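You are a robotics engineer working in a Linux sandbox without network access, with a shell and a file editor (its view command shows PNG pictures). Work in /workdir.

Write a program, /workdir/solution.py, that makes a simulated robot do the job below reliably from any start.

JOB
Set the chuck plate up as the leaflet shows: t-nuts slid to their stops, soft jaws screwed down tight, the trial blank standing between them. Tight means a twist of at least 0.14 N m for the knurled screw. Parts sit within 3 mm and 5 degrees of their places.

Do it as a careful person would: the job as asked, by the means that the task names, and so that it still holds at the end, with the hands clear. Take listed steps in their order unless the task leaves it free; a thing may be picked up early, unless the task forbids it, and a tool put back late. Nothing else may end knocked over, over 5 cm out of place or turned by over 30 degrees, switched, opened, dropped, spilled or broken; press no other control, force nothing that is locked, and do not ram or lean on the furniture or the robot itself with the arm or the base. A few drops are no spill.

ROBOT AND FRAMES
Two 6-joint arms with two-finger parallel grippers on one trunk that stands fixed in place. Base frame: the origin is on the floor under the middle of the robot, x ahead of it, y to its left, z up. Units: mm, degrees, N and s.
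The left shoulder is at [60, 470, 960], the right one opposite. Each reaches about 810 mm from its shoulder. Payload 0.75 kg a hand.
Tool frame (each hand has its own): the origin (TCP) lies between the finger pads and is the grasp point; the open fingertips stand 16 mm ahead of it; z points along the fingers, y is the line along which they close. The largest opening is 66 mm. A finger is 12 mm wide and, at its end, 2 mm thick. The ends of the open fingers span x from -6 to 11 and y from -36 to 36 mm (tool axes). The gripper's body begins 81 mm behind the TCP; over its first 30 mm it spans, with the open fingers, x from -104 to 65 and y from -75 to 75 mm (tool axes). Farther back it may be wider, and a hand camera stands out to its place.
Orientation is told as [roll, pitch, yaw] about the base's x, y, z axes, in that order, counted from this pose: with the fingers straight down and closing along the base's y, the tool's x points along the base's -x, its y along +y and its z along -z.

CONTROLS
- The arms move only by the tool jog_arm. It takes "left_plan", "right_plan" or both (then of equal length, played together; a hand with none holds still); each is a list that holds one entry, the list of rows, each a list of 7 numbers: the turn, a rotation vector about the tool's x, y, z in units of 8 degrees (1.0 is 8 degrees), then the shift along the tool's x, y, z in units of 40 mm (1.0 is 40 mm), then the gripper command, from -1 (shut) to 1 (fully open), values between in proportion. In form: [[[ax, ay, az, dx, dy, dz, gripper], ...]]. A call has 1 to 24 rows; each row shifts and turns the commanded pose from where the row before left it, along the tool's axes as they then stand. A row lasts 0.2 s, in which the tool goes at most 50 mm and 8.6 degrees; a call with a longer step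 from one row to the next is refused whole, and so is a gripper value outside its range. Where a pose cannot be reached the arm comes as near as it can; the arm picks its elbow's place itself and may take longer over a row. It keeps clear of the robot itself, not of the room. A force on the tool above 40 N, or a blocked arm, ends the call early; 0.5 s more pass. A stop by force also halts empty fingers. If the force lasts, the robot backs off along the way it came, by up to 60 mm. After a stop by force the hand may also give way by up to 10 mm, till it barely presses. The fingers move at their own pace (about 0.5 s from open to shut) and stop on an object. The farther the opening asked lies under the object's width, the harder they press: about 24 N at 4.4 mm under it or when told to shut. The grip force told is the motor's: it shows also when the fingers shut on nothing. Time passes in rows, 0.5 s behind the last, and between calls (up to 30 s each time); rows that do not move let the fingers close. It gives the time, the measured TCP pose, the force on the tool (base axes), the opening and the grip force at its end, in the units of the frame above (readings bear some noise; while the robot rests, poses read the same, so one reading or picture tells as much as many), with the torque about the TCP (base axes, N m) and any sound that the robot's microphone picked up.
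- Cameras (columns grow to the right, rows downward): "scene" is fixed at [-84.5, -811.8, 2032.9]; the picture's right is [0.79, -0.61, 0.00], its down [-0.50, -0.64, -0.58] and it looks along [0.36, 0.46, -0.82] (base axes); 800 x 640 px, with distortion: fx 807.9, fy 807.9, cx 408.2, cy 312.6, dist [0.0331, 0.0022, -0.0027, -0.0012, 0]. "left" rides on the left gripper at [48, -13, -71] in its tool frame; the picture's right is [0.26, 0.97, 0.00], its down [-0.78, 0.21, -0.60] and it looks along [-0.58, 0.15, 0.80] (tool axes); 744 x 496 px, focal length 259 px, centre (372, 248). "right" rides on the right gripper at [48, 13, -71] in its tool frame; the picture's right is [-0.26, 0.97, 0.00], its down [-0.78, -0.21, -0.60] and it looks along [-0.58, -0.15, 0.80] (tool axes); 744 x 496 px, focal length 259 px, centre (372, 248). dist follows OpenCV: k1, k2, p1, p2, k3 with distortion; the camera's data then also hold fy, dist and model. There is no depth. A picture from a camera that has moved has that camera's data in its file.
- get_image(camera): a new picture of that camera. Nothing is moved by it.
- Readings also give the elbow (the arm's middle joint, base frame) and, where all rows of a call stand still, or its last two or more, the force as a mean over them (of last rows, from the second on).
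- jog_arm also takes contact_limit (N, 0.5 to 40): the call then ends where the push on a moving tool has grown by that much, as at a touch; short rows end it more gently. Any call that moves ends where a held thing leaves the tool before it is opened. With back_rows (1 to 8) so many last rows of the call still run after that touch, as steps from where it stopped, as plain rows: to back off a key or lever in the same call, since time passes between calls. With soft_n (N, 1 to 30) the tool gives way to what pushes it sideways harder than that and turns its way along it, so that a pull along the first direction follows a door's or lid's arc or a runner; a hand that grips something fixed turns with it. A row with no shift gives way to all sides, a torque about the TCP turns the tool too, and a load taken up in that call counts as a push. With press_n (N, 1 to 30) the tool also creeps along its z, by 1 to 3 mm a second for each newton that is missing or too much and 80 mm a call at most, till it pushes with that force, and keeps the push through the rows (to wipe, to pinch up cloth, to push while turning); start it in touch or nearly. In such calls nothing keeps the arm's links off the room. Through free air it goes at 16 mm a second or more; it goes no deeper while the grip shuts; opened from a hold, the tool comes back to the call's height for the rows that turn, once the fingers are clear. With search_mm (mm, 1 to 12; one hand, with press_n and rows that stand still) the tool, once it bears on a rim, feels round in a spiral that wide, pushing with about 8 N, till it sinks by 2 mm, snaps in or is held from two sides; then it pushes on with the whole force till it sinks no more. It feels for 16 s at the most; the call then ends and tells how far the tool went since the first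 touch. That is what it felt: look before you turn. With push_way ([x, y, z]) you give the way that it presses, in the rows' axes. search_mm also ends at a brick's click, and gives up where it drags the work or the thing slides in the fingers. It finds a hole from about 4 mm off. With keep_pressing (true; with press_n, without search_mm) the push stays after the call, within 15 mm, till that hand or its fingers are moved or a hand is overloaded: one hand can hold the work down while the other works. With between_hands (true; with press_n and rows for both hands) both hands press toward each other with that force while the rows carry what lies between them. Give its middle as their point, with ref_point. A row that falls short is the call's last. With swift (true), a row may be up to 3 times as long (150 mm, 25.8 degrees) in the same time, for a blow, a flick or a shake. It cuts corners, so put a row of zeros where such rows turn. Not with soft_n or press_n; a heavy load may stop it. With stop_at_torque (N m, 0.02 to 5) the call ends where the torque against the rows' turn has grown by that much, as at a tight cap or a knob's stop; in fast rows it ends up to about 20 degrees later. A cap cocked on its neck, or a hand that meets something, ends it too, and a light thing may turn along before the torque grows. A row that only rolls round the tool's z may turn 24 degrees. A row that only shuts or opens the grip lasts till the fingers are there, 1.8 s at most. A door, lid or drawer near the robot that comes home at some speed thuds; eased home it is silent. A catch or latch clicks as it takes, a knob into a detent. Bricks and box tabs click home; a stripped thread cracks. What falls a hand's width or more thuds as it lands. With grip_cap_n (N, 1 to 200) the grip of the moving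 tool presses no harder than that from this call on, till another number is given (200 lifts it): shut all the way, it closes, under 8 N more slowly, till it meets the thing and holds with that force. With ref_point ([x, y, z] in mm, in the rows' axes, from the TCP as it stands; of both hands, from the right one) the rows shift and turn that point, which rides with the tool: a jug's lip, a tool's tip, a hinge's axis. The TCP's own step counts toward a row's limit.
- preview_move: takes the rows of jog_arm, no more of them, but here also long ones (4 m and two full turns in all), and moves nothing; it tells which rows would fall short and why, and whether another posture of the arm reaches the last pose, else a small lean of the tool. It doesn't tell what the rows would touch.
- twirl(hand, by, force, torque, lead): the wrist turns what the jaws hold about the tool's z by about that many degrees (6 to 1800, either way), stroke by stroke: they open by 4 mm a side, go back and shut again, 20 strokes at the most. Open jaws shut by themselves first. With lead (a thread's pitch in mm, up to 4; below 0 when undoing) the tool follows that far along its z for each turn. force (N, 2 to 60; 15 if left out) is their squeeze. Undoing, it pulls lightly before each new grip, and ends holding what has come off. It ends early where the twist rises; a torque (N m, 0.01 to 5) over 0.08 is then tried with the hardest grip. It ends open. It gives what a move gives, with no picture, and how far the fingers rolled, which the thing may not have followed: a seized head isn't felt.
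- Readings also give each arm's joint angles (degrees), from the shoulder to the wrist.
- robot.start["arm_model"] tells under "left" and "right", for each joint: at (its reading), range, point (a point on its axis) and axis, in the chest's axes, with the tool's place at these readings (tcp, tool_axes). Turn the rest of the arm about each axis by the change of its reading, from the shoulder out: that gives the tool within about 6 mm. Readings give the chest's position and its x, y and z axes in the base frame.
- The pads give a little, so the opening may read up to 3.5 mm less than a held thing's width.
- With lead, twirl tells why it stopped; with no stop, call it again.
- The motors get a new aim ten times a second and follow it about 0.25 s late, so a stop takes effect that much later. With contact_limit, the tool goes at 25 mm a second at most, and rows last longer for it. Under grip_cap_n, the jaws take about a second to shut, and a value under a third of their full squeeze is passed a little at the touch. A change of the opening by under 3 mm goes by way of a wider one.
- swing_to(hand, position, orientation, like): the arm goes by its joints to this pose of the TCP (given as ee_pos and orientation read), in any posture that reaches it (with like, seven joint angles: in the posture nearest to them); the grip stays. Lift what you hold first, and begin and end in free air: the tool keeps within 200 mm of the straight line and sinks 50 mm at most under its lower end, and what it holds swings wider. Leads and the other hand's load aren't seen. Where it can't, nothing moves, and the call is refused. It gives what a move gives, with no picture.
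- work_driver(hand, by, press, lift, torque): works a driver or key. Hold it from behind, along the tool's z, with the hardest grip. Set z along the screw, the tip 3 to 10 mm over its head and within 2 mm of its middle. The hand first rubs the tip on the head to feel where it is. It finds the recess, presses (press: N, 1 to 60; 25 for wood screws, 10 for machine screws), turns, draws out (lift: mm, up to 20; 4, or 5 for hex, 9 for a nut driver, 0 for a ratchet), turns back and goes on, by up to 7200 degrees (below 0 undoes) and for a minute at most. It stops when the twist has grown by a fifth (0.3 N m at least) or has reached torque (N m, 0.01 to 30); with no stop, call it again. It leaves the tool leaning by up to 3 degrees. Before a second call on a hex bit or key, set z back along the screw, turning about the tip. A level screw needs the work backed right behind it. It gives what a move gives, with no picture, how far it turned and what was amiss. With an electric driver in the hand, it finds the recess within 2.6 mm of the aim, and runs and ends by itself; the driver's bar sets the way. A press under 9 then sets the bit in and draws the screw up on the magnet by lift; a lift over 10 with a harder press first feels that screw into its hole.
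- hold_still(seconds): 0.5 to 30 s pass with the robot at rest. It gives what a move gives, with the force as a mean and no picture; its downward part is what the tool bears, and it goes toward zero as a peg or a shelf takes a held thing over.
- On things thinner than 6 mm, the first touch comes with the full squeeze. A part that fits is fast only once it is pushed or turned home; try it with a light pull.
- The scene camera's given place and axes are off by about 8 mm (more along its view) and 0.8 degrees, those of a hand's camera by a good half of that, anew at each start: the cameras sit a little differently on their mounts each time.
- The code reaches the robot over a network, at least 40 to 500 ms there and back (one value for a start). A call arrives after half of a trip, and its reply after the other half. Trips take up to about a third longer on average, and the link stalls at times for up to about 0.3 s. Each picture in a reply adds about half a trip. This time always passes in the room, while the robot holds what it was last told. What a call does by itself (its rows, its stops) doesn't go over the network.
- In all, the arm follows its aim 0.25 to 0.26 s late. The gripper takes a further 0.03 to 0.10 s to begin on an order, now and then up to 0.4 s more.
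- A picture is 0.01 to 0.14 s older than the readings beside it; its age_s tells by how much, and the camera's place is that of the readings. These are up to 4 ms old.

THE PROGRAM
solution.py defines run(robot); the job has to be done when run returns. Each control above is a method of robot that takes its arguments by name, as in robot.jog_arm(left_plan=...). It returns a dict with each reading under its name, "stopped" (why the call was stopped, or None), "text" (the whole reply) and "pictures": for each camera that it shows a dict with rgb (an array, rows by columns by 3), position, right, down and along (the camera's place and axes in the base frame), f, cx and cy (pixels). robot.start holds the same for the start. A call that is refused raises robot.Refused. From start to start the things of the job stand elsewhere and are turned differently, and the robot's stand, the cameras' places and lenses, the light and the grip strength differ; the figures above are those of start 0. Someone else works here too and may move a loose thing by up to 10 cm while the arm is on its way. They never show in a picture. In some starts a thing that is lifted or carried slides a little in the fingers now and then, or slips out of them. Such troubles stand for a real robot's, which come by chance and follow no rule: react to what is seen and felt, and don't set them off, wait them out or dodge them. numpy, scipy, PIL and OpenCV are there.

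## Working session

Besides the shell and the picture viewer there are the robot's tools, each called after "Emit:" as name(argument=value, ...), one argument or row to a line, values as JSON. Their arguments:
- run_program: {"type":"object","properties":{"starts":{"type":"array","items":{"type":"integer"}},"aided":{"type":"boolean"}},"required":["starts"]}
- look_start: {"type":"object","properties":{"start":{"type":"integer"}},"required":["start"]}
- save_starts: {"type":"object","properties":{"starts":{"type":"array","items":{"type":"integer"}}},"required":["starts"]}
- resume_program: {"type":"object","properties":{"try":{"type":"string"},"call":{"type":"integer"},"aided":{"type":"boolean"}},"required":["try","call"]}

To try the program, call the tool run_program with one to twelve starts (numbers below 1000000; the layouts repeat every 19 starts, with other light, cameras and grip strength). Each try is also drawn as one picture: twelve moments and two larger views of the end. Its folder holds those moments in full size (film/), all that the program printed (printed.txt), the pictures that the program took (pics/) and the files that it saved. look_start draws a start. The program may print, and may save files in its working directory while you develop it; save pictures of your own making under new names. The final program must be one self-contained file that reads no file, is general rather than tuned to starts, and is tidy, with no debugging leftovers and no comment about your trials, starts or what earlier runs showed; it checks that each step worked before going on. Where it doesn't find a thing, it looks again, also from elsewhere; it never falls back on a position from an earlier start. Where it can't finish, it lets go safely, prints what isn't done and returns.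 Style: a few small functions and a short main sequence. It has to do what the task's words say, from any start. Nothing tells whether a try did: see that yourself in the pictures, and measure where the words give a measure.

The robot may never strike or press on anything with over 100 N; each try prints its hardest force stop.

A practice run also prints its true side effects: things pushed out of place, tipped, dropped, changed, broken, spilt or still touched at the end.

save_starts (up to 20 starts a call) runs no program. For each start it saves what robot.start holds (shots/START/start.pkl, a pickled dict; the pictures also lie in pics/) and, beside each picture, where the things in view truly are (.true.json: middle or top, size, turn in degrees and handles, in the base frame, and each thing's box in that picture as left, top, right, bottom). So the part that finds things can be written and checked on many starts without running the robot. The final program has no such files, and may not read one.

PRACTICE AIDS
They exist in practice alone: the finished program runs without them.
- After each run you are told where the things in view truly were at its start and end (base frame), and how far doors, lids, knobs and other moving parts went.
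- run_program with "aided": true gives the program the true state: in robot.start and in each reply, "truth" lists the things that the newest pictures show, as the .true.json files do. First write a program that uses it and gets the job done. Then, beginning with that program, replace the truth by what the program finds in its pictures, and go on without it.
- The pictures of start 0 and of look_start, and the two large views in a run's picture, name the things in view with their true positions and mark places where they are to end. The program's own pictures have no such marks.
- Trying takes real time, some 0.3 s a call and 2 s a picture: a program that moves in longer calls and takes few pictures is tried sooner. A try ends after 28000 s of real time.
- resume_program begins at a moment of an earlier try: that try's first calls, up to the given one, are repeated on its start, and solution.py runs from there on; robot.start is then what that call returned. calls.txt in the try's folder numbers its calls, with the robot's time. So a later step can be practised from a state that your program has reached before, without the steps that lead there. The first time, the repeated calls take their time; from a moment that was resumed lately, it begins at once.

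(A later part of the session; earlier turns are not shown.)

```bash
cd /workdir; wc -l src/*.py; cat src/a_geometry.py src/b_shapes.py
```

```text
  121 src/a_geometry.py
  122 src/b_shapes.py
  159 src/c_vision.py
  252 src/d_arm.py
   77 src/e_find.py
  173 src/f_bench.py
  236 src/g_handling.py
  175 src/h_plate.py
  225 src/i_fitting.py
 1540 total
"""Set up the chuck plate: t-nuts, soft jaws, knurled screws and the trial blank.

The left hand does the fitting, the right hand passes it what lies out of its reach. Each arm
calibrates itself from what its camera sees. Poses are 4 x 4 matrices; units are mm and degrees.
"""
import itertools

import cv2
import numpy as np
from scipy.ndimage import maximum_filter1d
from scipy.spatial import ConvexHull
from scipy.spatial.transform import Rotation

TABLE = 740.0       # heights of the mat, the plate's face and its rails
FACE = 766.0
RAIL = 782.0
PLATE_RADIUS = 106.0
SEAT = 66.0         # distance of a nut at its stop from the plate's middle
MOUTH = 118.0       # the same for a nut just in front of its slot
TIGHT = 0.14        # N m
REACH = 594.0       # comfortable distance from shoulder to wrist


class Trouble(Exception):
    """A step did not work."""


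class Stopped(Trouble):
    """A move was cut short, or the hand lost what it held."""


# ---------------------------------------------------------------- geometry

def shift(x=0.0, y=0.0, z=0.0):
    pose = np.eye(4)
    pose[:3, 3] = x, y, z
    return pose


def turn(x=0.0, y=0.0, z=0.0):
    pose = np.eye(4)
    pose[:3, :3] = cv2.Rodrigues(np.radians([x, y, z], dtype=float))[0]
    return pose


def twist(six):
    return shift(*six[:3]) @ turn(*six[3:])


def untwist(pose):
    return np.r_[pose[:3, 3], Rotation.from_matrix(pose[:3, :3]).as_rotvec(degrees=True)]


def flat(x, y, z, yaw):
    return shift(x, y, z) @ turn(z=yaw)


def inverse(pose):
    return np.linalg.inv(pose)


def apply(pose, points):
    return np.asarray(points, float) @ pose[:3, :3].T + pose[:3, 3]


def bearing(vector):
    return np.degrees(np.arctan2(vector[1], vector[0]))


def yaw_of(pose):
    return bearing(pose[:2, 0])


def wrap(angle, period=360):
    return (angle + period / 2) % period - period / 2


def apart(a, b):
    """Horizontal distance between two poses."""
    return np.linalg.norm(a[:2, 3] - b[:2, 3])


def unit(vectors):
    return vectors / np.maximum(np.linalg.norm(vectors, axis=-1, keepdims=True), 1e-9)


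LEVEL = np.array([1.0, 1.0, 0.0])
DOWN = turn(y=180)              # fingers straight down, the camera looking along +x
TIPS = shift(3.2, 0, 15.5)      # the middle between the fingertips in the tool frame
UPPER_ARM, ELBOW_OFFSET, FOREARM, HAND = 300.0, 59.5, 300.0, 199.7
SOFTNESS = np.array([0.7, 0.21, 0.2, 0.7, 0.34, 0])     # degrees per N m


def forward(q):
    """Tool pose relative to the shoulder at the joint angles q."""
    return (turn(z=q[0]) @ turn(y=q[1]) @ shift(ELBOW_OFFSET, 0, UPPER_ARM) @ turn(y=q[2])
            @ shift(z=FOREARM) @ turn(z=q[3]) @ turn(y=q[4]) @ turn(z=q[5]) @ shift(z=HAND))


def give(q, force):
    """How far the soft joints give way when the fingertips exert a force."""
    travels = [(forward(q + step) @ TIPS - forward(q) @ TIPS)[:3, 3] for step in np.eye(6)]
    return SOFTNESS * np.degrees(np.dot(travels, force)) / 1000


def wrist_of(tool):
    return tool[:3, 3] - HAND * tool[:3, 2]


def joints(tool):
    """Joint angles for a tool pose relative to the shoulder; stretched where it is too far."""
    wrist, upper = wrist_of(tool), np.hypot(UPPER_ARM, ELBOW_OFFSET)
    bend = np.arccos(np.clip((wrist @ wrist - upper ** 2 - FOREARM ** 2) / (2 * upper * FOREARM), -1, 1))
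    offset = np.arctan2(ELBOW_OFFSET, UPPER_ARM)
    lift = (np.arctan2(np.hypot(*wrist[:2]), wrist[2]) - offset
            - np.arctan2(FOREARM * np.sin(bend), upper + FOREARM * np.cos(bend)))
    q = [bearing(wrist), np.degrees(lift), np.degrees(bend + offset)]
    rest = (inverse(turn(z=q[0]) @ turn(y=q[1] + q[2])) @ tool)[:3, :3]
    return np.r_[q, Rotation.from_matrix(rest).as_euler("ZYZ", degrees=True)]


# ---------------------------------------------------------------- shapes of the parts

def circle(radius, count=36):
    angles = np.linspace(0, 2 * np.pi, count, endpoint=False)
    return radius * np.c_[np.cos(angles), np.sin(angles)]


def oblong(length, width, corner):
    x, y = length / 2, width / 2
    return np.array([(a * u, b * v) for a in (-1, 1) for b in (-1, 1)
                     for u, v in ((x - corner, y), (x, y - corner))])


def layer(outline, z):
    return np.c_[outline, np.full(len(outline), float(z))]


def solid(*layers):
    """A convex body through the given (outline, height) layers."""
    return ConvexHull(np.vstack([layer(*each) for each in layers]))


def along_edge(a, b, first, second):
    """Rows of point, direction and the normals of the two faces that meet at an edge."""
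    count = max(1, round(np.linalg.norm(b - a) / 1.5))
    direction = unit(b - a) * (1 if (b - a) @ np.cross(first, second) >= 0 else -1)
    return [np.r_[a + (b - a) * (i + 0.5) / count, direction, first, second] for i in range(count)]


class Shape:
    """Convex bodies, seen by their outline, and closed lines drawn on their top."""

    def __init__(self, solids, lines=(), dark=False):
        self.solids, self.dark = solids, dark
        self.corners = np.vstack([body.points for body in solids])
        rows = []
        for body in solids:
            normals = body.equations[:, :3]
            for i, others in enumerate(body.neighbors):
                for k, j in enumerate(others):
                    if i < j and normals[i] @ normals[j] < 0.9999:
                        rows += along_edge(*body.points[np.delete(body.simplices[i], k)], normals[i], normals[j])
        for line in lines:
            for a, b in zip(line, np.roll(line, 1, axis=0)):
                rows += along_edge(a, b, (0, 0, 1), (0, 0, -1))
        self.edges = np.array(rows).reshape(-1, 4, 3)

    def hides(self, points, eye):
        """Which points lie behind or inside the bodies as seen from the eye."""
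        hidden = np.zeros(len(points), bool)
        for body in self.solids:
            normals = body.equations[:, :3]
            height = points @ normals.T + body.equations[:, 3] + 0.3
            rate = (eye - points) @ normals.T
            meet = -height / np.where(rate == 0, 1e-9, rate)
            hidden |= np.where(rate < 0, meet, 0).max(1).clip(0) < np.where(rate >= 0, meet, 1).min(1)
        return hidden

    def outline(self, eye, above=-np.inf):
        """Points and directions (anticlockwise) of the edges that show from the eye."""
        points, directions, first, second = self.edges.transpose(1, 0, 2)
        facing = np.sign(((eye - points) * first).sum(1))
        shows = (facing * ((eye - points) * second).sum(1) < 0) & (points[:, 2] > above)
        shows[shows] = ~self.hides(points[shows], eye)
        return points[shows], (directions * facing[:, None])[shows]


def finger_shape(gap):
    """Both fingers in the tool frame: a wedge and a round root each."""
    bodies = []
    for side in (-1, 1):
        wedge = [(-1.7, 0, 15.5), (8.1, 0, 15.5), (8.1, 2.4, 15.5), (-1.7, 2.4, 15.5),
                 (-22.9, 5.9, -44.5), (20.6, 5.9, -44.5), (20.6, 27.7, -44.5), (-22.9, 27.7, -44.5)]
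        root = [(x, y, z) for y in (5, 25)
                for x, z in ((-23, -44), (20, -38), (26.5, -43), (29.5, -50), (27, -62), (-21, -62))]
        bodies += [ConvexHull((np.array(part) + (0, gap / 2, 0)) * (1, side, 1)) for part in (wedge, root)]
    return Shape(bodies, dark=True)


def nut_shape():
    flange, neck = oblong(35.5, 25.2, 2.2), oblong(35.5, 18, 1.4)
    return Shape([solid((flange, 0), (flange, 10.4)), solid((neck, 1), (neck, 27), (oblong(33.5, 16, 0), 28))],
                 [layer(circle(6.15), 28)])


def jaw_shape():
    side = np.array([(29.5, 17.15), (-31.2, 17.15), (-38.9, 8.4), (-38.1, 4.2)])
    outline = np.vstack([side, side[::-1] * (1, -1)])
    return Shape([solid((outline, 0), (outline, 33))], [layer(outline, 34), layer(circle(6.6), 34)])


def screw_shape():
    return Shape([solid((circle(5), 0), (circle(6), 1), (circle(6), 31)),
                  solid((circle(9.35), 29), (circle(9.35), 39.7), (circle(8), 41))], [layer(circle(5.7), 41)])


def blank_shape():
    return Shape([solid((circle(25, 48), 0), (circle(25, 48), 74))], [layer(circle(24.1, 48), 75)])


class Kind:
    """A sort of part: its shape, standing on z = 0 with its hole on the z axis, and how it is held."""

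    def __init__(self, name, shape, hole, period, width, depth, weight, radius, base=TABLE, hidden=-1):
        self.name, self.shape, self.hole, self.period = name, shape, hole, period
        self.base, self.hidden = base, hidden
        self.width, self.depth, self.weight, self.radius = width, depth, weight, radius
        self.height = shape.corners[:, 2].max()


NUT = Kind("t-nut", nut_shape(), hole=6, period=180, width=18, depth=9, weight=1.3, radius=22)
JAW = Kind("soft jaw", jaw_shape(), hole=6.5, period=360, width=35, depth=18, weight=1.9, radius=41)
SCREW = Kind("screw", screw_shape(), hole=5.8, period=0, width=19, depth=9, weight=0.4, radius=10,
             base=744.5, hidden=27)
BLANK = Kind("blank", blank_shape(), hole=0, period=0, width=50, depth=22, weight=4.0, radius=25)
PLATE = Kind("plate", Shape([solid((circle(PLATE_RADIUS), TABLE - FACE), (circle(PLATE_RADIUS), 0)),
                             solid((circle(99), 0), (circle(99), RAIL - FACE))]), 0, 120, 0, 0, 0, PLATE_RADIUS)
BLOCK = Kind("block", Shape([solid((circle(32), 0), (circle(32), 24))]), 0, 0, 0, 0, 0, 32)
RINGS = np.array([apply(turn(z=cover) @ shift(72) @ turn(z=ring), (17, 0, 0.4))
                  for cover in (60, 180, 300) for ring in (45, 135, 225, 315)])
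```

```bash
cd /workdir; cat src/c_vision.py src/d_arm.py
```

```text
# ---------------------------------------------------------------- pictures

def camera_pose(picture):
    pose = shift(*picture["position"])
    pose[:3, :3] = Rotation.from_matrix(np.c_[picture["right"], picture["down"], picture["along"]]).as_matrix()
    return pose


class View:
    """A hand camera's picture. Poses given to it are in the camera's frame."""

    def __init__(self, picture):
        self.colour = cv2.GaussianBlur(picture["rgb"].astype(np.float32), (0, 0), 0.7)
        self.grey = np.log(picture["rgb"].astype(np.float32).mean(2) + 8)
        self.green = (np.log(self.colour + 8) @ np.float32([-0.5, 1, -0.5]))
        self.focal, self.centre = picture["f"], np.array([picture["cx"], picture["cy"]])
        self.clear = np.zeros(self.grey.shape, np.uint8)
        self.clear[3:-3, 3:-3] = 1

    def pixels(self, points):
        return points[..., :2] / np.maximum(points[..., 2:], 1) * self.focal + self.centre

    def sample(self, image, pixels):
        return cv2.remap(image, pixels.astype(np.float32), None, cv2.INTER_LINEAR)

    def shows(self, points):
        """Which points are in the picture and not covered."""
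        if not len(points):
            return np.zeros(0, bool)
        return (self.sample(self.clear, self.pixels(points)[None])[0] > 0) & (points[:, 2] > 1)

    def cover(self, shape, pose):
        """Rule out the part of the picture that the shape takes up."""
        for body in shape.solids:
            hull = cv2.convexHull(self.pixels(apply(pose, body.points)).round().astype(np.int32))
            cv2.fillConvexPoly(self.clear, hull, 0)
            cv2.polylines(self.clear, [hull], True, 0, 5)

    def mat(self):
        """Which pixels show the green mat."""
        green = cv2.GaussianBlur(self.green, (0, 0), 1.5)
        level = max(np.percentile(green[self.clear > 0], 85), 0.15)
        light = np.percentile(self.grey[self.clear > 0], 60)
        return np.uint8((green > 0.55 * level) & (self.grey > light - 0.8))

    def plane(self, pose, half, step):
        """A square grid in the pose's x-y plane and its pixels."""
        ticks = np.arange(-half, half + step / 2, step)
        grid = np.dstack([*np.meshgrid(ticks, ticks), np.zeros((len(ticks),) * 2)])
        return grid, self.pixels(apply(pose, grid))

    def spots(self, image, pose, half, step, profile, radius, least):
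        """Points of the pose's x-y plane round which the image follows profile(distance)."""
        grid, pixels = self.plane(pose, half, step)
        top = self.sample(image, pixels)
        top -= top.mean()
        ticks = np.arange(-int(radius / step), int(radius / step) + 1) * step
        distance = np.hypot(*np.meshgrid(ticks, ticks))
        disc = (distance <= radius).astype(np.float32)
        pattern = (profile(distance) - profile(distance)[disc > 0].mean()) * disc
        spread = cv2.filter2D(top * top, -1, disc) - cv2.filter2D(top, -1, disc) ** 2 / disc.sum()
        score = cv2.filter2D(top, -1, pattern / np.linalg.norm(pattern))
        score /= np.sqrt(spread.clip(0) + disc.sum() * 0.015 ** 2)
        peak = (score == cv2.dilate(score, disc.astype(np.uint8))) & (score > least)
        peak &= cv2.erode(self.sample(self.clear, pixels), np.ones((5, 5)), borderValue=0) > 0
        rows, cols = np.nonzero(peak)
        points = grid[rows, cols]
        for axis, (dr, dc) in enumerate(((0, 1), (1, 0))):
            before, after = score[rows - dr, cols - dc], score[rows + dr, cols + dc]
            points[:, axis] += step * (after - before) / (4 * score[rows, cols] - 2 * (before + after) + 1e-9)
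        return points

    def edges(self, shape, pose, reach, above=-np.inf):
        """Match the shape's outline to the nearest edges in the picture."""
        points, directions = shape.outline(inverse(pose)[:3, 3], above)
        keep = self.shows(apply(pose, points))
        points, directions = points[keep], directions[keep]
        if len(points) < 12:
            return None
        at = self.pixels(apply(pose, points))
        along = self.pixels(apply(pose, points + directions)) - at
        weight = np.linalg.norm(along, axis=1).clip(0, 3) / 3
        along = unit(along)
        across = along[:, ::-1] * (-1, 1)
        steps = np.arange(-reach - 1.5, reach + 1.6, 0.5)
        line = at[:, None] + steps[:, None] * across[:, None]
        values = sum(self.sample(self.colour, line + side * along[:, None]) for side in (-1, 0, 1)) / 3
        rise, steps = values[:, 4:] - values[:, :-4], steps[2:-2]
        change = np.linalg.norm(rise.clip(0) if shape.dark else rise, axis=2)
        contrast = change / (np.linalg.norm(values[:, 2:-2], axis=2) + 30)
        peak = (change[:, 1:-1] >= change[:, :-2]) & (change[:, 1:-1] > change[:, 2:])
        merit = peak * np.sqrt((contrast[:, 1:-1] - 0.03).clip(0)) * np.exp(-0.5 * (steps[1:-1] / reach) ** 2)
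        row, best = np.arange(len(at)), merit.argmax(1) + 1
        before, here, after = (change[row, best + k] for k in (-1, 0, 1))
        offset = steps[best] + (0.25 * (after - before) / (2 * here - before - after + 1e-6)).clip(-0.5, 0.5)
        strength = (merit.max(1) > 0) * ((contrast[row, best] - 0.03) / 0.07).clip(0, 1)
        score = np.average(strength * np.exp(-2 * (offset / reach) ** 2), weights=weight)
        weight *= strength / max(1, weight.sum() / 40)
        return Matches(points, at + offset[:, None] * across, across, weight, score)

    def rings(self, plate, half, least):
        """The dark rings of the cover screws, as points on the plate's face."""
        return self.spots(self.grey, plate, half, 1 / 3, lambda r: -np.exp(-((r - 2.3) / 0.75) ** 2), 4.2, least)

    def ring_matches(self, plate, found, expected, tolerance):
        """Match found rings to those that the plate has."""
        if not len(found):
            return None
        distance = np.linalg.norm(found[:, None] - expected, axis=2)
        known = np.nonzero(distance.min(0) < tolerance)[0]
        if len(known) < 4:
            return None
        at = self.pixels(apply(plate, found[distance.argmin(0)[known]]))
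        return Matches(RINGS[known].repeat(2, 0), at.repeat(2, 0), np.tile(np.eye(2), (len(known), 1)),
                       np.full(2 * len(known), 12.0), len(known))


class Matches:
    """Points of a thing and the pixels where they were seen, measured along given directions."""

    def __init__(self, points, pixels, across, weight, score):
        self.points, self.pixels, self.across, self.weight, self.score = points, pixels, across, weight, score

    def misfit(self, view, pose):
        return ((view.pixels(apply(pose, self.points)) - self.pixels) * self.across).sum(1)


def adjust(view, matches, place, prior, spread, state, tolerance):
    """Robust Kalman update of a state from which place(state) gives a thing's pose in the view."""
    for _ in range(2):
        misfit = matches.misfit(view, place(state))
        slopes = np.array([matches.misfit(view, place(state + step)) - misfit
                           for step in np.eye(len(state)) * 1e-3]).T * 1e3
        weighted = slopes.T * matches.weight / (1 + (misfit / tolerance) ** 2) ** 2
        known = inverse(spread)
        after = inverse(known + weighted @ slopes)
        state = state - after @ (weighted @ misfit + known @ (state - prior))
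    return state, after


def fit_shape(view, shape, place, prior, spread, state=None, reaches=(4, 3, 2, 2), above=-np.inf):
    """Draw the shape's outline onto the picture's edges; gives state, spread and the share that fits."""
    state = prior if state is None else state
    for reach in reaches:
        matches = view.edges(shape, place(state), reach, above)
        if matches is None:
            return prior, spread, 0.0
        state, after = adjust(view, matches, place, prior, spread, state, reach * 0.6)
    matches = view.edges(shape, place(state), 2, above)
    return state, after, matches.score if matches else 0.0


def fit_pose(view, shape, pose, sigmas, **options):
    """The best pose near the given one, and its score."""
    state, _, score = fit_shape(view, shape, lambda x: pose @ twist(x), np.zeros(6),
                                np.diag(np.square(sigmas, dtype=float)), **options)
    return pose @ twist(state), score


# ---------------------------------------------------------------- arms

class Calibration:
    """Kalman filter for what an arm's readings miss, fed by its camera.

    The state: joint offsets, the stand's pose, sag, the camera's mount, a small rest that holds
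    only near the last look, and the place and yaw of the thing that is being looked at.
    """
    JOINTS, STAND, SAG, MOUNT, REST, THING = (slice(*ends) for ends in
                                              ((0, 6), (6, 12), (12, 15), (15, 21), (21, 27), (27, 30)))
    SIGMAS = np.array([1, 1, 1, 3, 2, 6, 4, 4, 5, 0.6, 0.6, 0.1, 0.6, 0.8, 0.8,
                       5, 5, 5, 0.4, 0.4, 0.4, 0.5, 0.5, 0.4, 0.12, 0.12, 0.1, 30, 30, 15])

    def __init__(self, shoulder, mount):
        self.shoulder, self.nominal_mount = shoulder, mount
        self.state, self.spread = np.zeros(len(self.SIGMAS)), np.diag(self.SIGMAS ** 2)

    def hand(self, q, state=None):
        state = self.state if state is None else state
        upper, fore, hand = np.sin(np.radians([q[1] + 11, q[1] + q[2], q[1] + q[2] + q[4]]))
        levers = 0.6 * (upper + fore) + 0.12 * hand - 1, fore + 0.2 * hand - 1, hand
        q = q + state[self.JOINTS]
        q[[1, 2, 4]] += state[self.SAG] * levers
        return self.shoulder @ twist(state[self.STAND]) @ forward(q) @ twist(state[self.REST])

    def mount(self, state=None):
        return self.nominal_mount @ twist((self.state if state is None else state)[self.MOUNT])

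    def joints_for(self, pose):
        tool = inverse(self.shoulder) @ pose
        for _ in range(4):
            q = joints(tool)
            tool = forward(q) @ inverse(self.hand(q)) @ pose
        return joints(tool)

    def fade(self, part, keep):
        """Keep only that share of a part of the state."""
        factor = np.ones(len(self.state))
        factor[part] = keep
        self.state = self.state * factor
        self.spread = self.spread * np.outer(factor, factor) + np.diag((1 - factor ** 2) * self.SIGMAS ** 2)


class Arm:
    """One arm with its fingers and its camera; poses are true poses of the tool."""

    def __init__(self, robot, name):
        self.robot, self.name, self.side = robot, name, 1 if name == "left" else -1
        self.shoulder = shift(60, 470 * self.side, 960)
        self.read(robot.start)
        self.aim, self.in_step = forward(self.q), False
        mount = inverse(self.shoulder @ self.aim) @ camera_pose(robot.start["pictures"][name])
        self.model = Calibration(self.shoulder, mount)
        self.opening = 66.0
        self.leads = np.zeros(6)            # which way each joint moved last
        self.slack = np.zeros((6, 3))       # learnt extra lead of the aim, by joint and way
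        self.looked_from, self.watched = self.q, None
        self.knows_fingers, self.surveys = False, 0
        self.thing, self.hold = None, None  # what the hand holds, and its pose in the tool frame

    def read(self, reply):
        tool = shift(*reply[self.name + "_ee_pos"])
        tool[:3, :3] = Rotation.from_euler("xyz", reply[self.name + "_orientation"], degrees=True).as_matrix()
        self.q = joints(inverse(self.shoulder) @ tool @ DOWN)
        self.gap, self.reply = reply[self.name + "_finger_gap"], reply
        self.force, self.torque = np.array(reply[self.name + "_wrist_force"]), reply[self.name + "_torque"][2]

    def resync(self):
        """Rows only change the commanded pose; where it is not known, set it anew. For free air."""
        if not self.in_step:
            position, orientation, like = (list(self.reply[f"{self.name}_{key}"])
                                           for key in ("ee_pos", "orientation", "joint angles"))
            self.read(self.reply)
            self.aim, self.in_step = forward(self.q), True
            self.read(self.robot.swing_to(hand=self.name, position=position, orientation=orientation, like=like))

    @property
    def pose(self):
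        return self.model.hand(self.q)

    @property
    def camera(self):
        return self.camera_at(self.q)

    def camera_at(self, q):
        return self.model.hand(q) @ self.model.mount()

    def overreach(self, pose):
        """How far the wrist would be beyond its comfortable reach at a pose."""
        q = joints(inverse(self.shoulder) @ pose)
        return np.linalg.norm(wrist_of(forward(q) @ inverse(self.model.hand(q)) @ pose)) - REACH

    def reaches(self, pose):
        q = self.model.joints_for(pose)
        return self.overreach(pose) <= 0 and abs(q[5]) < 168 and 20 < q[4] < 120 and q[1] < 66

    def lead(self, q):
        """How far the aim must lie from the joint angles q for friction and weight."""
        reach = np.hypot(*wrist_of(forward(q))[:2])
        load = give(q, (0, 0, -self.thing.kind.weight)) if self.thing else np.zeros(6)
        band = np.array([0.15, 0.0017 * reach, 0.44, 0.05, 0.17, 0.12]) + 0.4 * abs(load)
        sag = np.array([0, 0.0027 * reach - 0.1, 0.36, 0, 0.12, 0]) + load
        return band * self.leads - sag + self.slack[range(6), self.leads.astype(int)]

    def send(self, aims, **options):
        """Run the aim through these poses."""
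        rows = []
        for aim in aims:
            step = untwist(inverse(self.aim) @ aim)
            if np.allclose(step[:5], 0):
                step[:5], parts = 0, int(abs(step[5]) / 23.5) + 1
            else:
                parts = int(max(np.linalg.norm(step[:3]) / 49, np.linalg.norm(step[3:]) / 8.5)) + 1
            for k in range(parts):
                ahead = apply(turn(*-step[3:] * k / parts), step[:3])
                rows.append(np.r_[step[3:] / 8 / parts, ahead / 40 / parts, self.opening / 33 - 1].tolist())
            self.aim = aim
        for first in range(0, len(rows), 24):
            reply = self.robot.jog_arm(**{self.name + "_plan": [rows[first:first + 24]]}, **options)
            self.read(reply)
            if reply["stopped"]:
                self.aim, self.in_step = forward(self.q), False
            if reply["stopped"] or self.has_lost():
                raise Stopped(f"the {self.name} arm: {reply['stopped'] or 'the part left the fingers'}")

    def has_lost(self):
        return self.thing is not None and self.gap < self.thing.kind.width - 5

    def move(self, *goals, step=32.0, force=None):
        """Go through the goals in straight lines, by about step mm a row, against what needs that force."""
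        start, last, aims = self.q, self.q, []
        for goal in goals:
            end = self.model.joints_for(goal)
            a, b = forward(start), forward(end)
            rows = int(max(np.linalg.norm((b - a)[:3, 3]), 4.5 * abs(end - start)[3:].max()) / step) + 1
            easing = [1 - 0.3 / rows] if goal is goals[-1] else []
            for share in np.r_[np.arange(1, rows) / rows, easing, 1]:
                tool = forward(start + share * (end - start))
                tool[:3, 3] = (a + share * (b - a))[:3, 3]
                q = joints(tool)
                moves = abs(q - last) > 0.03
                self.leads = np.where(moves, np.sign(q - last), self.leads)
                last = np.where(moves, q, last)
                aims.append(forward(q + self.lead(q) + (0 if force is None else give(q, force))))
            start = end
        self.send(aims)

    def roll(self, angle, step=23.0, **options):
        """Turn the tool about its own axis; positive is clockwise from above."""
        rows, self.leads[5] = int(abs(angle) / step) + 1, np.sign(angle)
        self.send([self.aim @ turn(z=angle * (row + 1) / rows) for row in range(rows)], **options)

    def settle(self, goal, within=0.9):
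        """Go to a nearby goal in free air and correct what friction leaves."""
        for _ in range(4):
            self.move(goal, step=12)
            lacking = (joints(self.aim) - self.q - self.lead(self.q)).clip(-0.5, 0.5)
            self.slack += 0.15 * lacking[:, None]
            self.slack[range(6), self.leads.astype(int)] += 0.25 * lacking
            miss = (self.pose @ TIPS - goal @ TIPS)[:3, 3]
            if np.linalg.norm(miss * (1, 1, 0.5)) < within:
                return

    def lowest(self, pose):
        """Height of the lowest point of the fingertips and what they hold, at a pose."""
        points = TIPS[None, :3, 3] if self.thing is None else apply(self.hold, self.thing.kind.shape.corners)
        return apply(pose, points)[:, 2].min()

    def travel(self, goal, above=845.0):
        """Go to a pose, passing over everything lower than the given height."""
        start, stops = self.pose, []
        if apart(start, goal) > 8 or np.linalg.norm(untwist(inverse(start) @ goal)[3:]) > 10:
            stops = [drawn_in(self, shift(z=above - self.lowest(pose)) @ pose)
                     for pose in (start, goal) if self.lowest(pose) < above - 3]
        self.resync()
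        for pose in stops + [goal]:
            self.move(pose)

    def grip(self, opening):
        if opening != self.opening:
            self.opening = opening
            self.send([self.aim] * 2)

    def look(self):
        picture = self.robot.get_image(camera=self.name)["pictures"][self.name]
        self.q = joints(inverse(self.shoulder) @ camera_pose(picture) @ inverse(self.model.nominal_mount))
        self.model.fade(Calibration.REST, np.exp(-0.02 - np.linalg.norm(self.q - self.looked_from) / 30))
        self.looked_from = self.q
        return View(picture)

    def view(self):
        """A new picture with the fingers and what they hold ruled out; checks how that is held."""
        view, tool = self.look(), inverse(self.model.mount())
        view.cover(finger_shape(self.gap), tool)
        if self.thing:
            self.measure_hold(view)
            view.cover(self.thing.kind.shape, tool @ self.hold)
        return view

    def measure_hold(self, view):
        """Follow a held part that has slid between the pads."""
        tool, shape = inverse(self.model.mount()), self.thing.kind.shape

        def fit(sigmas, reaches):
            return fit_shape(view, shape, lambda x: tool @ twist(x) @ self.hold, np.zeros(6),
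                             np.diag(np.square(sigmas)), reaches=reaches)
        still, _, score = fit((0.3, 0.2, 0.3, 0.3, 0.5, 0.3), (3, 2, 2))
        slid, _, better = fit((4, 0.3, 4, 0.5, 6, 0.5), (16, 10, 6, 4, 2, 2))
        _say('hold',self.thing.kind.name,still,'%.2f'%score,slid,'%.2f'%better)
        self.hold = twist(slid if better > score + 0.08 else still) @ self.hold

    def find_fingers(self, view):
        """Work out where the camera sits from the outline of the fingers."""
        model = self.model
        state, spread, score = fit_shape(view, finger_shape(self.gap), lambda x: inverse(model.mount(x)), model.state,
                                         model.spread, reaches=(28, 20, 12, 8, 4, 2, 2), above=-28)
        if score > 0.85:
            model.state, model.spread, self.knows_fingers = state, spread, True

    def expect(self, thing):
        """Take a thing's pose as known, so that looking at it ties this arm's frame to the other's."""
        part = Calibration.THING
        self.model.fade(part, 0)
        self.model.state[part] = *thing.pose[:2, 3], yaw_of(thing.pose)
        self.model.spread[part, part] = np.diag([2, 2, 0.5]) ** 2
        self.watched = thing

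    def track(self, thing, rough, fit):
        """Refine a thing's rough pose and, if it has not moved since the last look, the calibration.

        fit(place, prior, spread, guess) measures the picture and gives a state, its spread and a score.
        """
        model, part = self.model, Calibration.THING
        seen = np.r_[rough[:2, 3], yaw_of(rough)]
        prior, spread, guess = model.state.copy(), model.spread, model.state.copy()
        guess[part] = seen[0], seen[1], prior[part][2] + wrap(seen[2] - prior[part][2])

        def place(x):
            return inverse(model.hand(self.q, x) @ model.mount(x)) @ flat(*x[part][:2], rough[2, 3], x[part][2])

        model.fade(part, 0)
        model.state, model.spread, score = fit(place, guess, model.spread, guess)
        if thing is self.watched:
            state, after, tied_score = fit(place, prior, spread, guess)
            _say('track %.2f %.2f %.1f'%(score,tied_score,(state - prior) @ np.linalg.solve(spread, state - prior)))
            if tied_score > score - 0.1 and (state - prior) @ np.linalg.solve(spread, state - prior) < 30:
                model.state, model.spread = state, after
        self.watched = thing
        thing.pose = flat(*model.state[part][:2], rough[2, 3], model.state[part][2])
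        return score
```

```bash
cd /workdir; cat src/e_find.py src/f_bench.py
```

```text
# ---------------------------------------------------------------- finding things

class Thing:
    def __init__(self, kind, pose):
        self.kind, self.pose = kind, pose

    def top(self):
        return apply(self.pose, self.kind.shape.corners)[:, 2].max()


def find_parts(camera, view, kind, around, half, above=-np.inf):
    """Poses and scores of the parts of a kind that stand near a pose and at its height."""
    eye = inverse(camera)
    top = eye @ shift(*around[:3, 3]) @ shift(z=kind.height)
    if kind.hole:
        spots = view.spots(view.grey, top, half, 0.6, lambda r: np.tanh(r - kind.hole), kind.hole + 2.6, 0.7)
    else:
        spots = view.spots(view.green, top, half, 2, lambda r: np.tanh(r - kind.radius), kind.radius + 7, 0.55)
    found = []
    for spot in spots:
        poses = [eye @ flat(*(around[:3, 3] + spot), yaw) for yaw in range(0, max(kind.period, 1), 7)]
        scores = [getattr(view.edges(kind.shape, pose, 5, above), "score", 0) for pose in poses]
        if max(scores) > 0.35:
            pose, score = fit_pose(view, kind.shape, poses[np.argmax(scores)], (3, 3, 2, 1, 1, 6), above=above)
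            found.append((camera @ pose, score))
    return found


def track_part(arm, view, thing, rough, above=-np.inf):
    def fit(place, prior, spread, guess):
        return fit_shape(view, thing.kind.shape, place, prior, spread, guess, above=above)
    return arm.track(thing, rough, fit)


def match_ring_pattern(found, limit):
    """Shift, turn and scale, as complex numbers, that lay the plate's rings best on the found ones."""
    seen, rings = found[:, :2] @ (1, 1j), RINGS[:, :2] @ (1, 1j)
    best = 3.4, None
    for first, second in itertools.combinations(seen, 2):
        scales = (first - second) / (rings[:, None] - rings + 1e-9)
        offsets = first - scales * rings[:, None]
        likely = (abs(abs(scales) - 1) < 0.15) & (abs(np.angle(scales, deg=True)) < 61) & (abs(offsets) < limit)
        for scale, offset in zip(scales[likely], offsets[likely]):
            distance = abs(seen[:, None] - (scale * rings + offset)).min(0)
            score = (1 - (distance / 5) ** 2).clip(0).sum()
            if score > best[0]:
                best = score, (offset, scale)
    return best[1]


def track_plate(arm, view, plate, limit=15):
    """Measure the plate, which lies within the limit of where it was, by the rings of its covers."""
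    pose = inverse(arm.camera) @ plate.pose
    found = view.rings(pose, 95 + limit, 0.62)
    pattern = match_ring_pattern(found, limit)
    if pattern is None:
        return False
    offset, scale = pattern
    rough = flat(offset.real, offset.imag, 0, np.angle(scale, deg=True))
    expected = apply(rough, RINGS * abs(scale))
    matches = view.ring_matches(pose, found, expected, 6)
    if matches is None:
        return False
    pose, loose = pose @ rough, np.diag([20, 20, 20, 4, 4, 10]) ** 2
    state, _ = adjust(view, matches, lambda x: pose @ twist(x), np.zeros(6), loose, np.zeros(6), 30)
    pose = pose @ twist(adjust(view, matches, lambda x: pose @ twist(x), np.zeros(6), loose, state, 3)[0])
    matches = view.ring_matches(pose, view.rings(pose, 100, 0.7), RINGS, 1.5)
    if matches is None or matches.score < 5:
        return False

    def fit(place, prior, spread, guess):
        for tolerance in (100, 3, 0.6):
            guess, after = adjust(view, matches, place, prior, spread, guess, tolerance)
        return guess, after, np.mean(abs(matches.misfit(view, place(guess))) < 1)
    return arm.track(plate, plate.pose @ rough, fit) > 0.6


# ---------------------------------------------------------------- the bench

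def tool_pose(x, y, z, heading, lean=0.0):
    """Tool pose with the fingertips at a point, leaning them towards the heading."""
    return flat(x, y, z, heading) @ turn(y=-lean) @ DOWN @ inverse(TIPS)


def drawn_in(arm, pose):
    """The pose, moved towards the shoulder as far as the arm needs it."""
    inward = shift(*4 * unit((arm.shoulder - pose)[:2, 3]))
    for _ in range(80):
        if arm.overreach(pose) <= 0:
            break
        pose = inward @ pose
    return pose


def heading_to(arm, pose):
    return bearing((pose - arm.shoulder)[:2, 3])


def mouths(plate):
    """The room that the nuts need in front of the slots of the plate at a pose."""
    return [Thing(BLOCK, plate @ turn(z=120 * number) @ shift(MOUTH - 6)) for number in range(3)]


class Bench:
    """What is known of the table: the mat, the plate, the loose parts and the fitted ones."""
    CELL, CELLS = 4.0, 351

    def __init__(self, robot):
        self.left, self.right = Arm(robot, "left"), Arm(robot, "right")
        self.middle = shift(500, 0, TABLE)
        self.mat = np.zeros((self.CELLS, self.CELLS), bool)
        self.plate = None
        self.loose, self.fitted, self.blocks = [], {}, []

    def other(self, arm):
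        return self.right if arm is self.left else self.left

    def slot(self, number, radius=SEAT, height=FACE):
        return self.plate.pose @ turn(z=120 * number) @ shift(radius, 0, height - FACE)

    def things(self):
        return [self.plate, *self.loose, *self.fitted.values(), *self.blocks]

    def room(self, points, apart_from=None):
        """The least distance between the points and the things on the table, up to 30 mm."""
        least = 30.0
        for thing in self.things():
            local = apply(inverse(thing.pose), points)
            local = local[np.linalg.norm(local, axis=1) < np.hypot(thing.kind.radius, thing.kind.height) + least]
            for body in thing.kind.shape.solids if thing is not apart_from else ():
                least = (local @ body.equations[:, :3].T + body.equations[:, 3]).max(1).min(initial=least)
        return least

    def table(self):
        """The outline of the mat."""
        return ConvexHull(self.cells()[cv2.erode(np.uint8(self.mat), np.ones((5, 5))) > 0])

    def cells(self):
        ticks = (np.arange(self.CELLS) - self.CELLS // 2) * self.CELL
        return np.dstack(np.meshgrid(ticks, ticks)) + self.middle[:2, 3]

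    def within(self, pose, radius):
        return np.linalg.norm(self.cells() - pose[:2, 3], axis=2) < radius

    def mat_in(self, view, camera):
        """Which cells of the table a view shows, and which of those as bare mat."""
        grid, pixels = view.plane(inverse(camera) @ self.middle, self.CELL * (self.CELLS // 2), self.CELL)
        seen = (view.sample(view.clear, pixels) > 0) & self.within(camera, 1.6 * (camera[2, 3] - TABLE))
        seen &= apply(inverse(camera) @ self.middle, grid)[..., 2] > 1
        return seen, seen & (view.sample(view.mat(), pixels) > 0)

    def note(self, kind, pose):
        """Enter a loose part, unless it is known."""
        if not any(apart(pose, thing.pose) < 22 for thing in self.loose):
            self.loose.append(Thing(kind, flat(*pose[:2, 3], kind.base, yaw_of(pose))))
            if kind is SCREW:
                self.blocks.append(Thing(BLOCK, shift(*pose[:2, 3], TABLE)))


def park(arm):
    pose = tool_pose(300, 420 * arm.side, 960, 0)
    if apart(arm.pose, pose) > 30:
        arm.travel(pose)


def scan(arm, turn_by=0.0):
    """Pictures of the arm's half of the table, with the joint angles they were taken at."""
    shots = []
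    arm.grip(66)
    for x, y in ((240, 390), (340, 390), (440, 390), (540, 390), (540, 130), (440, 130), (340, 130), (240, 130)):
        pose = tool_pose(x, (y - 25) * arm.side + 40 + 3 * turn_by, 930, turn_by, 5)
        arm.travel(drawn_in(arm, pose))
        view = arm.look()
        if not arm.knows_fingers:
            arm.find_fingers(view)
        shots.append((view, arm.q))
    if not arm.knows_fingers:
        raise Trouble(f"the {arm.name} camera does not show its fingers")
    for view, _ in shots:
        view.cover(finger_shape(66), inverse(arm.model.mount()))
    return shots


def plate_candidates(bench, arm, shots):
    """Places where the pictures show a disc of the plate's size on the mat, the likeliest first."""
    seen, mat = (sum(part.astype(np.float32) for part in parts)
                 for parts in zip(*(bench.mat_in(view, arm.camera_at(q)) for view, q in shots)))
    distance = np.hypot(*np.mgrid[-40:41, -40:41]) * bench.CELL
    disc, ring = np.float32(distance < 95), np.float32((distance > 130) & (distance < 160))
    bare, seen = mat / np.maximum(seen, 1), np.float32(seen > 0)
    score = (cv2.filter2D(bare, -1, ring) / np.maximum(cv2.filter2D(seen, -1, ring), ring.sum() / 2)
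             + cv2.filter2D(seen - bare, -1, disc) / np.maximum(cv2.filter2D(seen, -1, disc), disc.sum() / 2))
    peaks = (score == cv2.dilate(score, np.ones((31, 31)))) & (score > 1.3)
    return bench.cells()[peaks][np.argsort(-score[peaks])][:3]


def study_plate(bench, arm, views, limit=15):
    """Look at the plate from several sides (heading, lean, height); gives how many looks found it."""
    found = 0
    for heading, lean, height in views:
        heading += heading_to(arm, bench.plate.pose)
        pose = tool_pose(*bench.plate.pose[:2, 3], height, heading, lean)
        pose = flat(0, 0, 0, heading) @ shift(-(height - FACE) * np.tan(np.radians(lean + 12))) @ turn(z=-heading) @ pose
        arm.travel(drawn_in(arm, pose))
        found += track_plate(arm, arm.view(), bench.plate, 15 if found else limit)
    return found


def find_plate(bench, shots):
    for x, y in plate_candidates(bench, bench.left, shots):
        bench.plate = Thing(PLATE, flat(x, y, FACE, 0))
        if study_plate(bench, bench.left, ((0, 0, 875), (55, 12, 865), (-55, -10, 865), (0, 18, 850)), 60) >= 2:
            return
    bench.plate = None
    raise Trouble("the plate was not found")


def read_shots(bench, arm, shots):
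    """Enter the bare mat and the loose parts that the pictures show."""
    found = []
    for view, q in shots:
        camera = arm.camera_at(q)
        seen, bare = bench.mat_in(view, camera)
        bench.mat |= bare
        below = apply(camera, (0, -30, 260))
        for kind in (NUT, JAW, SCREW, BLANK):
            for pose, score in find_parts(camera, view, kind, shift(*below[:2], kind.base), 240, kind.hidden):
                near = seen & bench.within(pose, 80)
                on_mat = near.any() and bare[near].mean() > 0.25
                if score > 0.7 and on_mat and apart(pose, bench.plate.pose) > PLATE_RADIUS:
                    found.append((score - apart(pose, camera) / 2000, kind, pose))
    for _, kind, pose in sorted(found, key=lambda each: -each[0]):
        bench.note(kind, pose)


def survey(bench, arm):
    """Look over the arm's half of the table; each survey looks from other places than the last."""
    park(bench.other(arm))
    shots = scan(arm, (0, 25, -25)[arm.surveys % 3])
    arm.surveys += 1
    if bench.plate is None:
        find_plate(bench, shots)
    elif arm is bench.right and arm.surveys == 1:
        known = bench.plate.pose
        arm.expect(bench.plate)
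        study_plate(bench, arm, ((0, 10, 860), (45, 0, 870), (-30, 20, 850)), 50)
        bench.plate.pose = known
    read_shots(bench, arm, shots)
```

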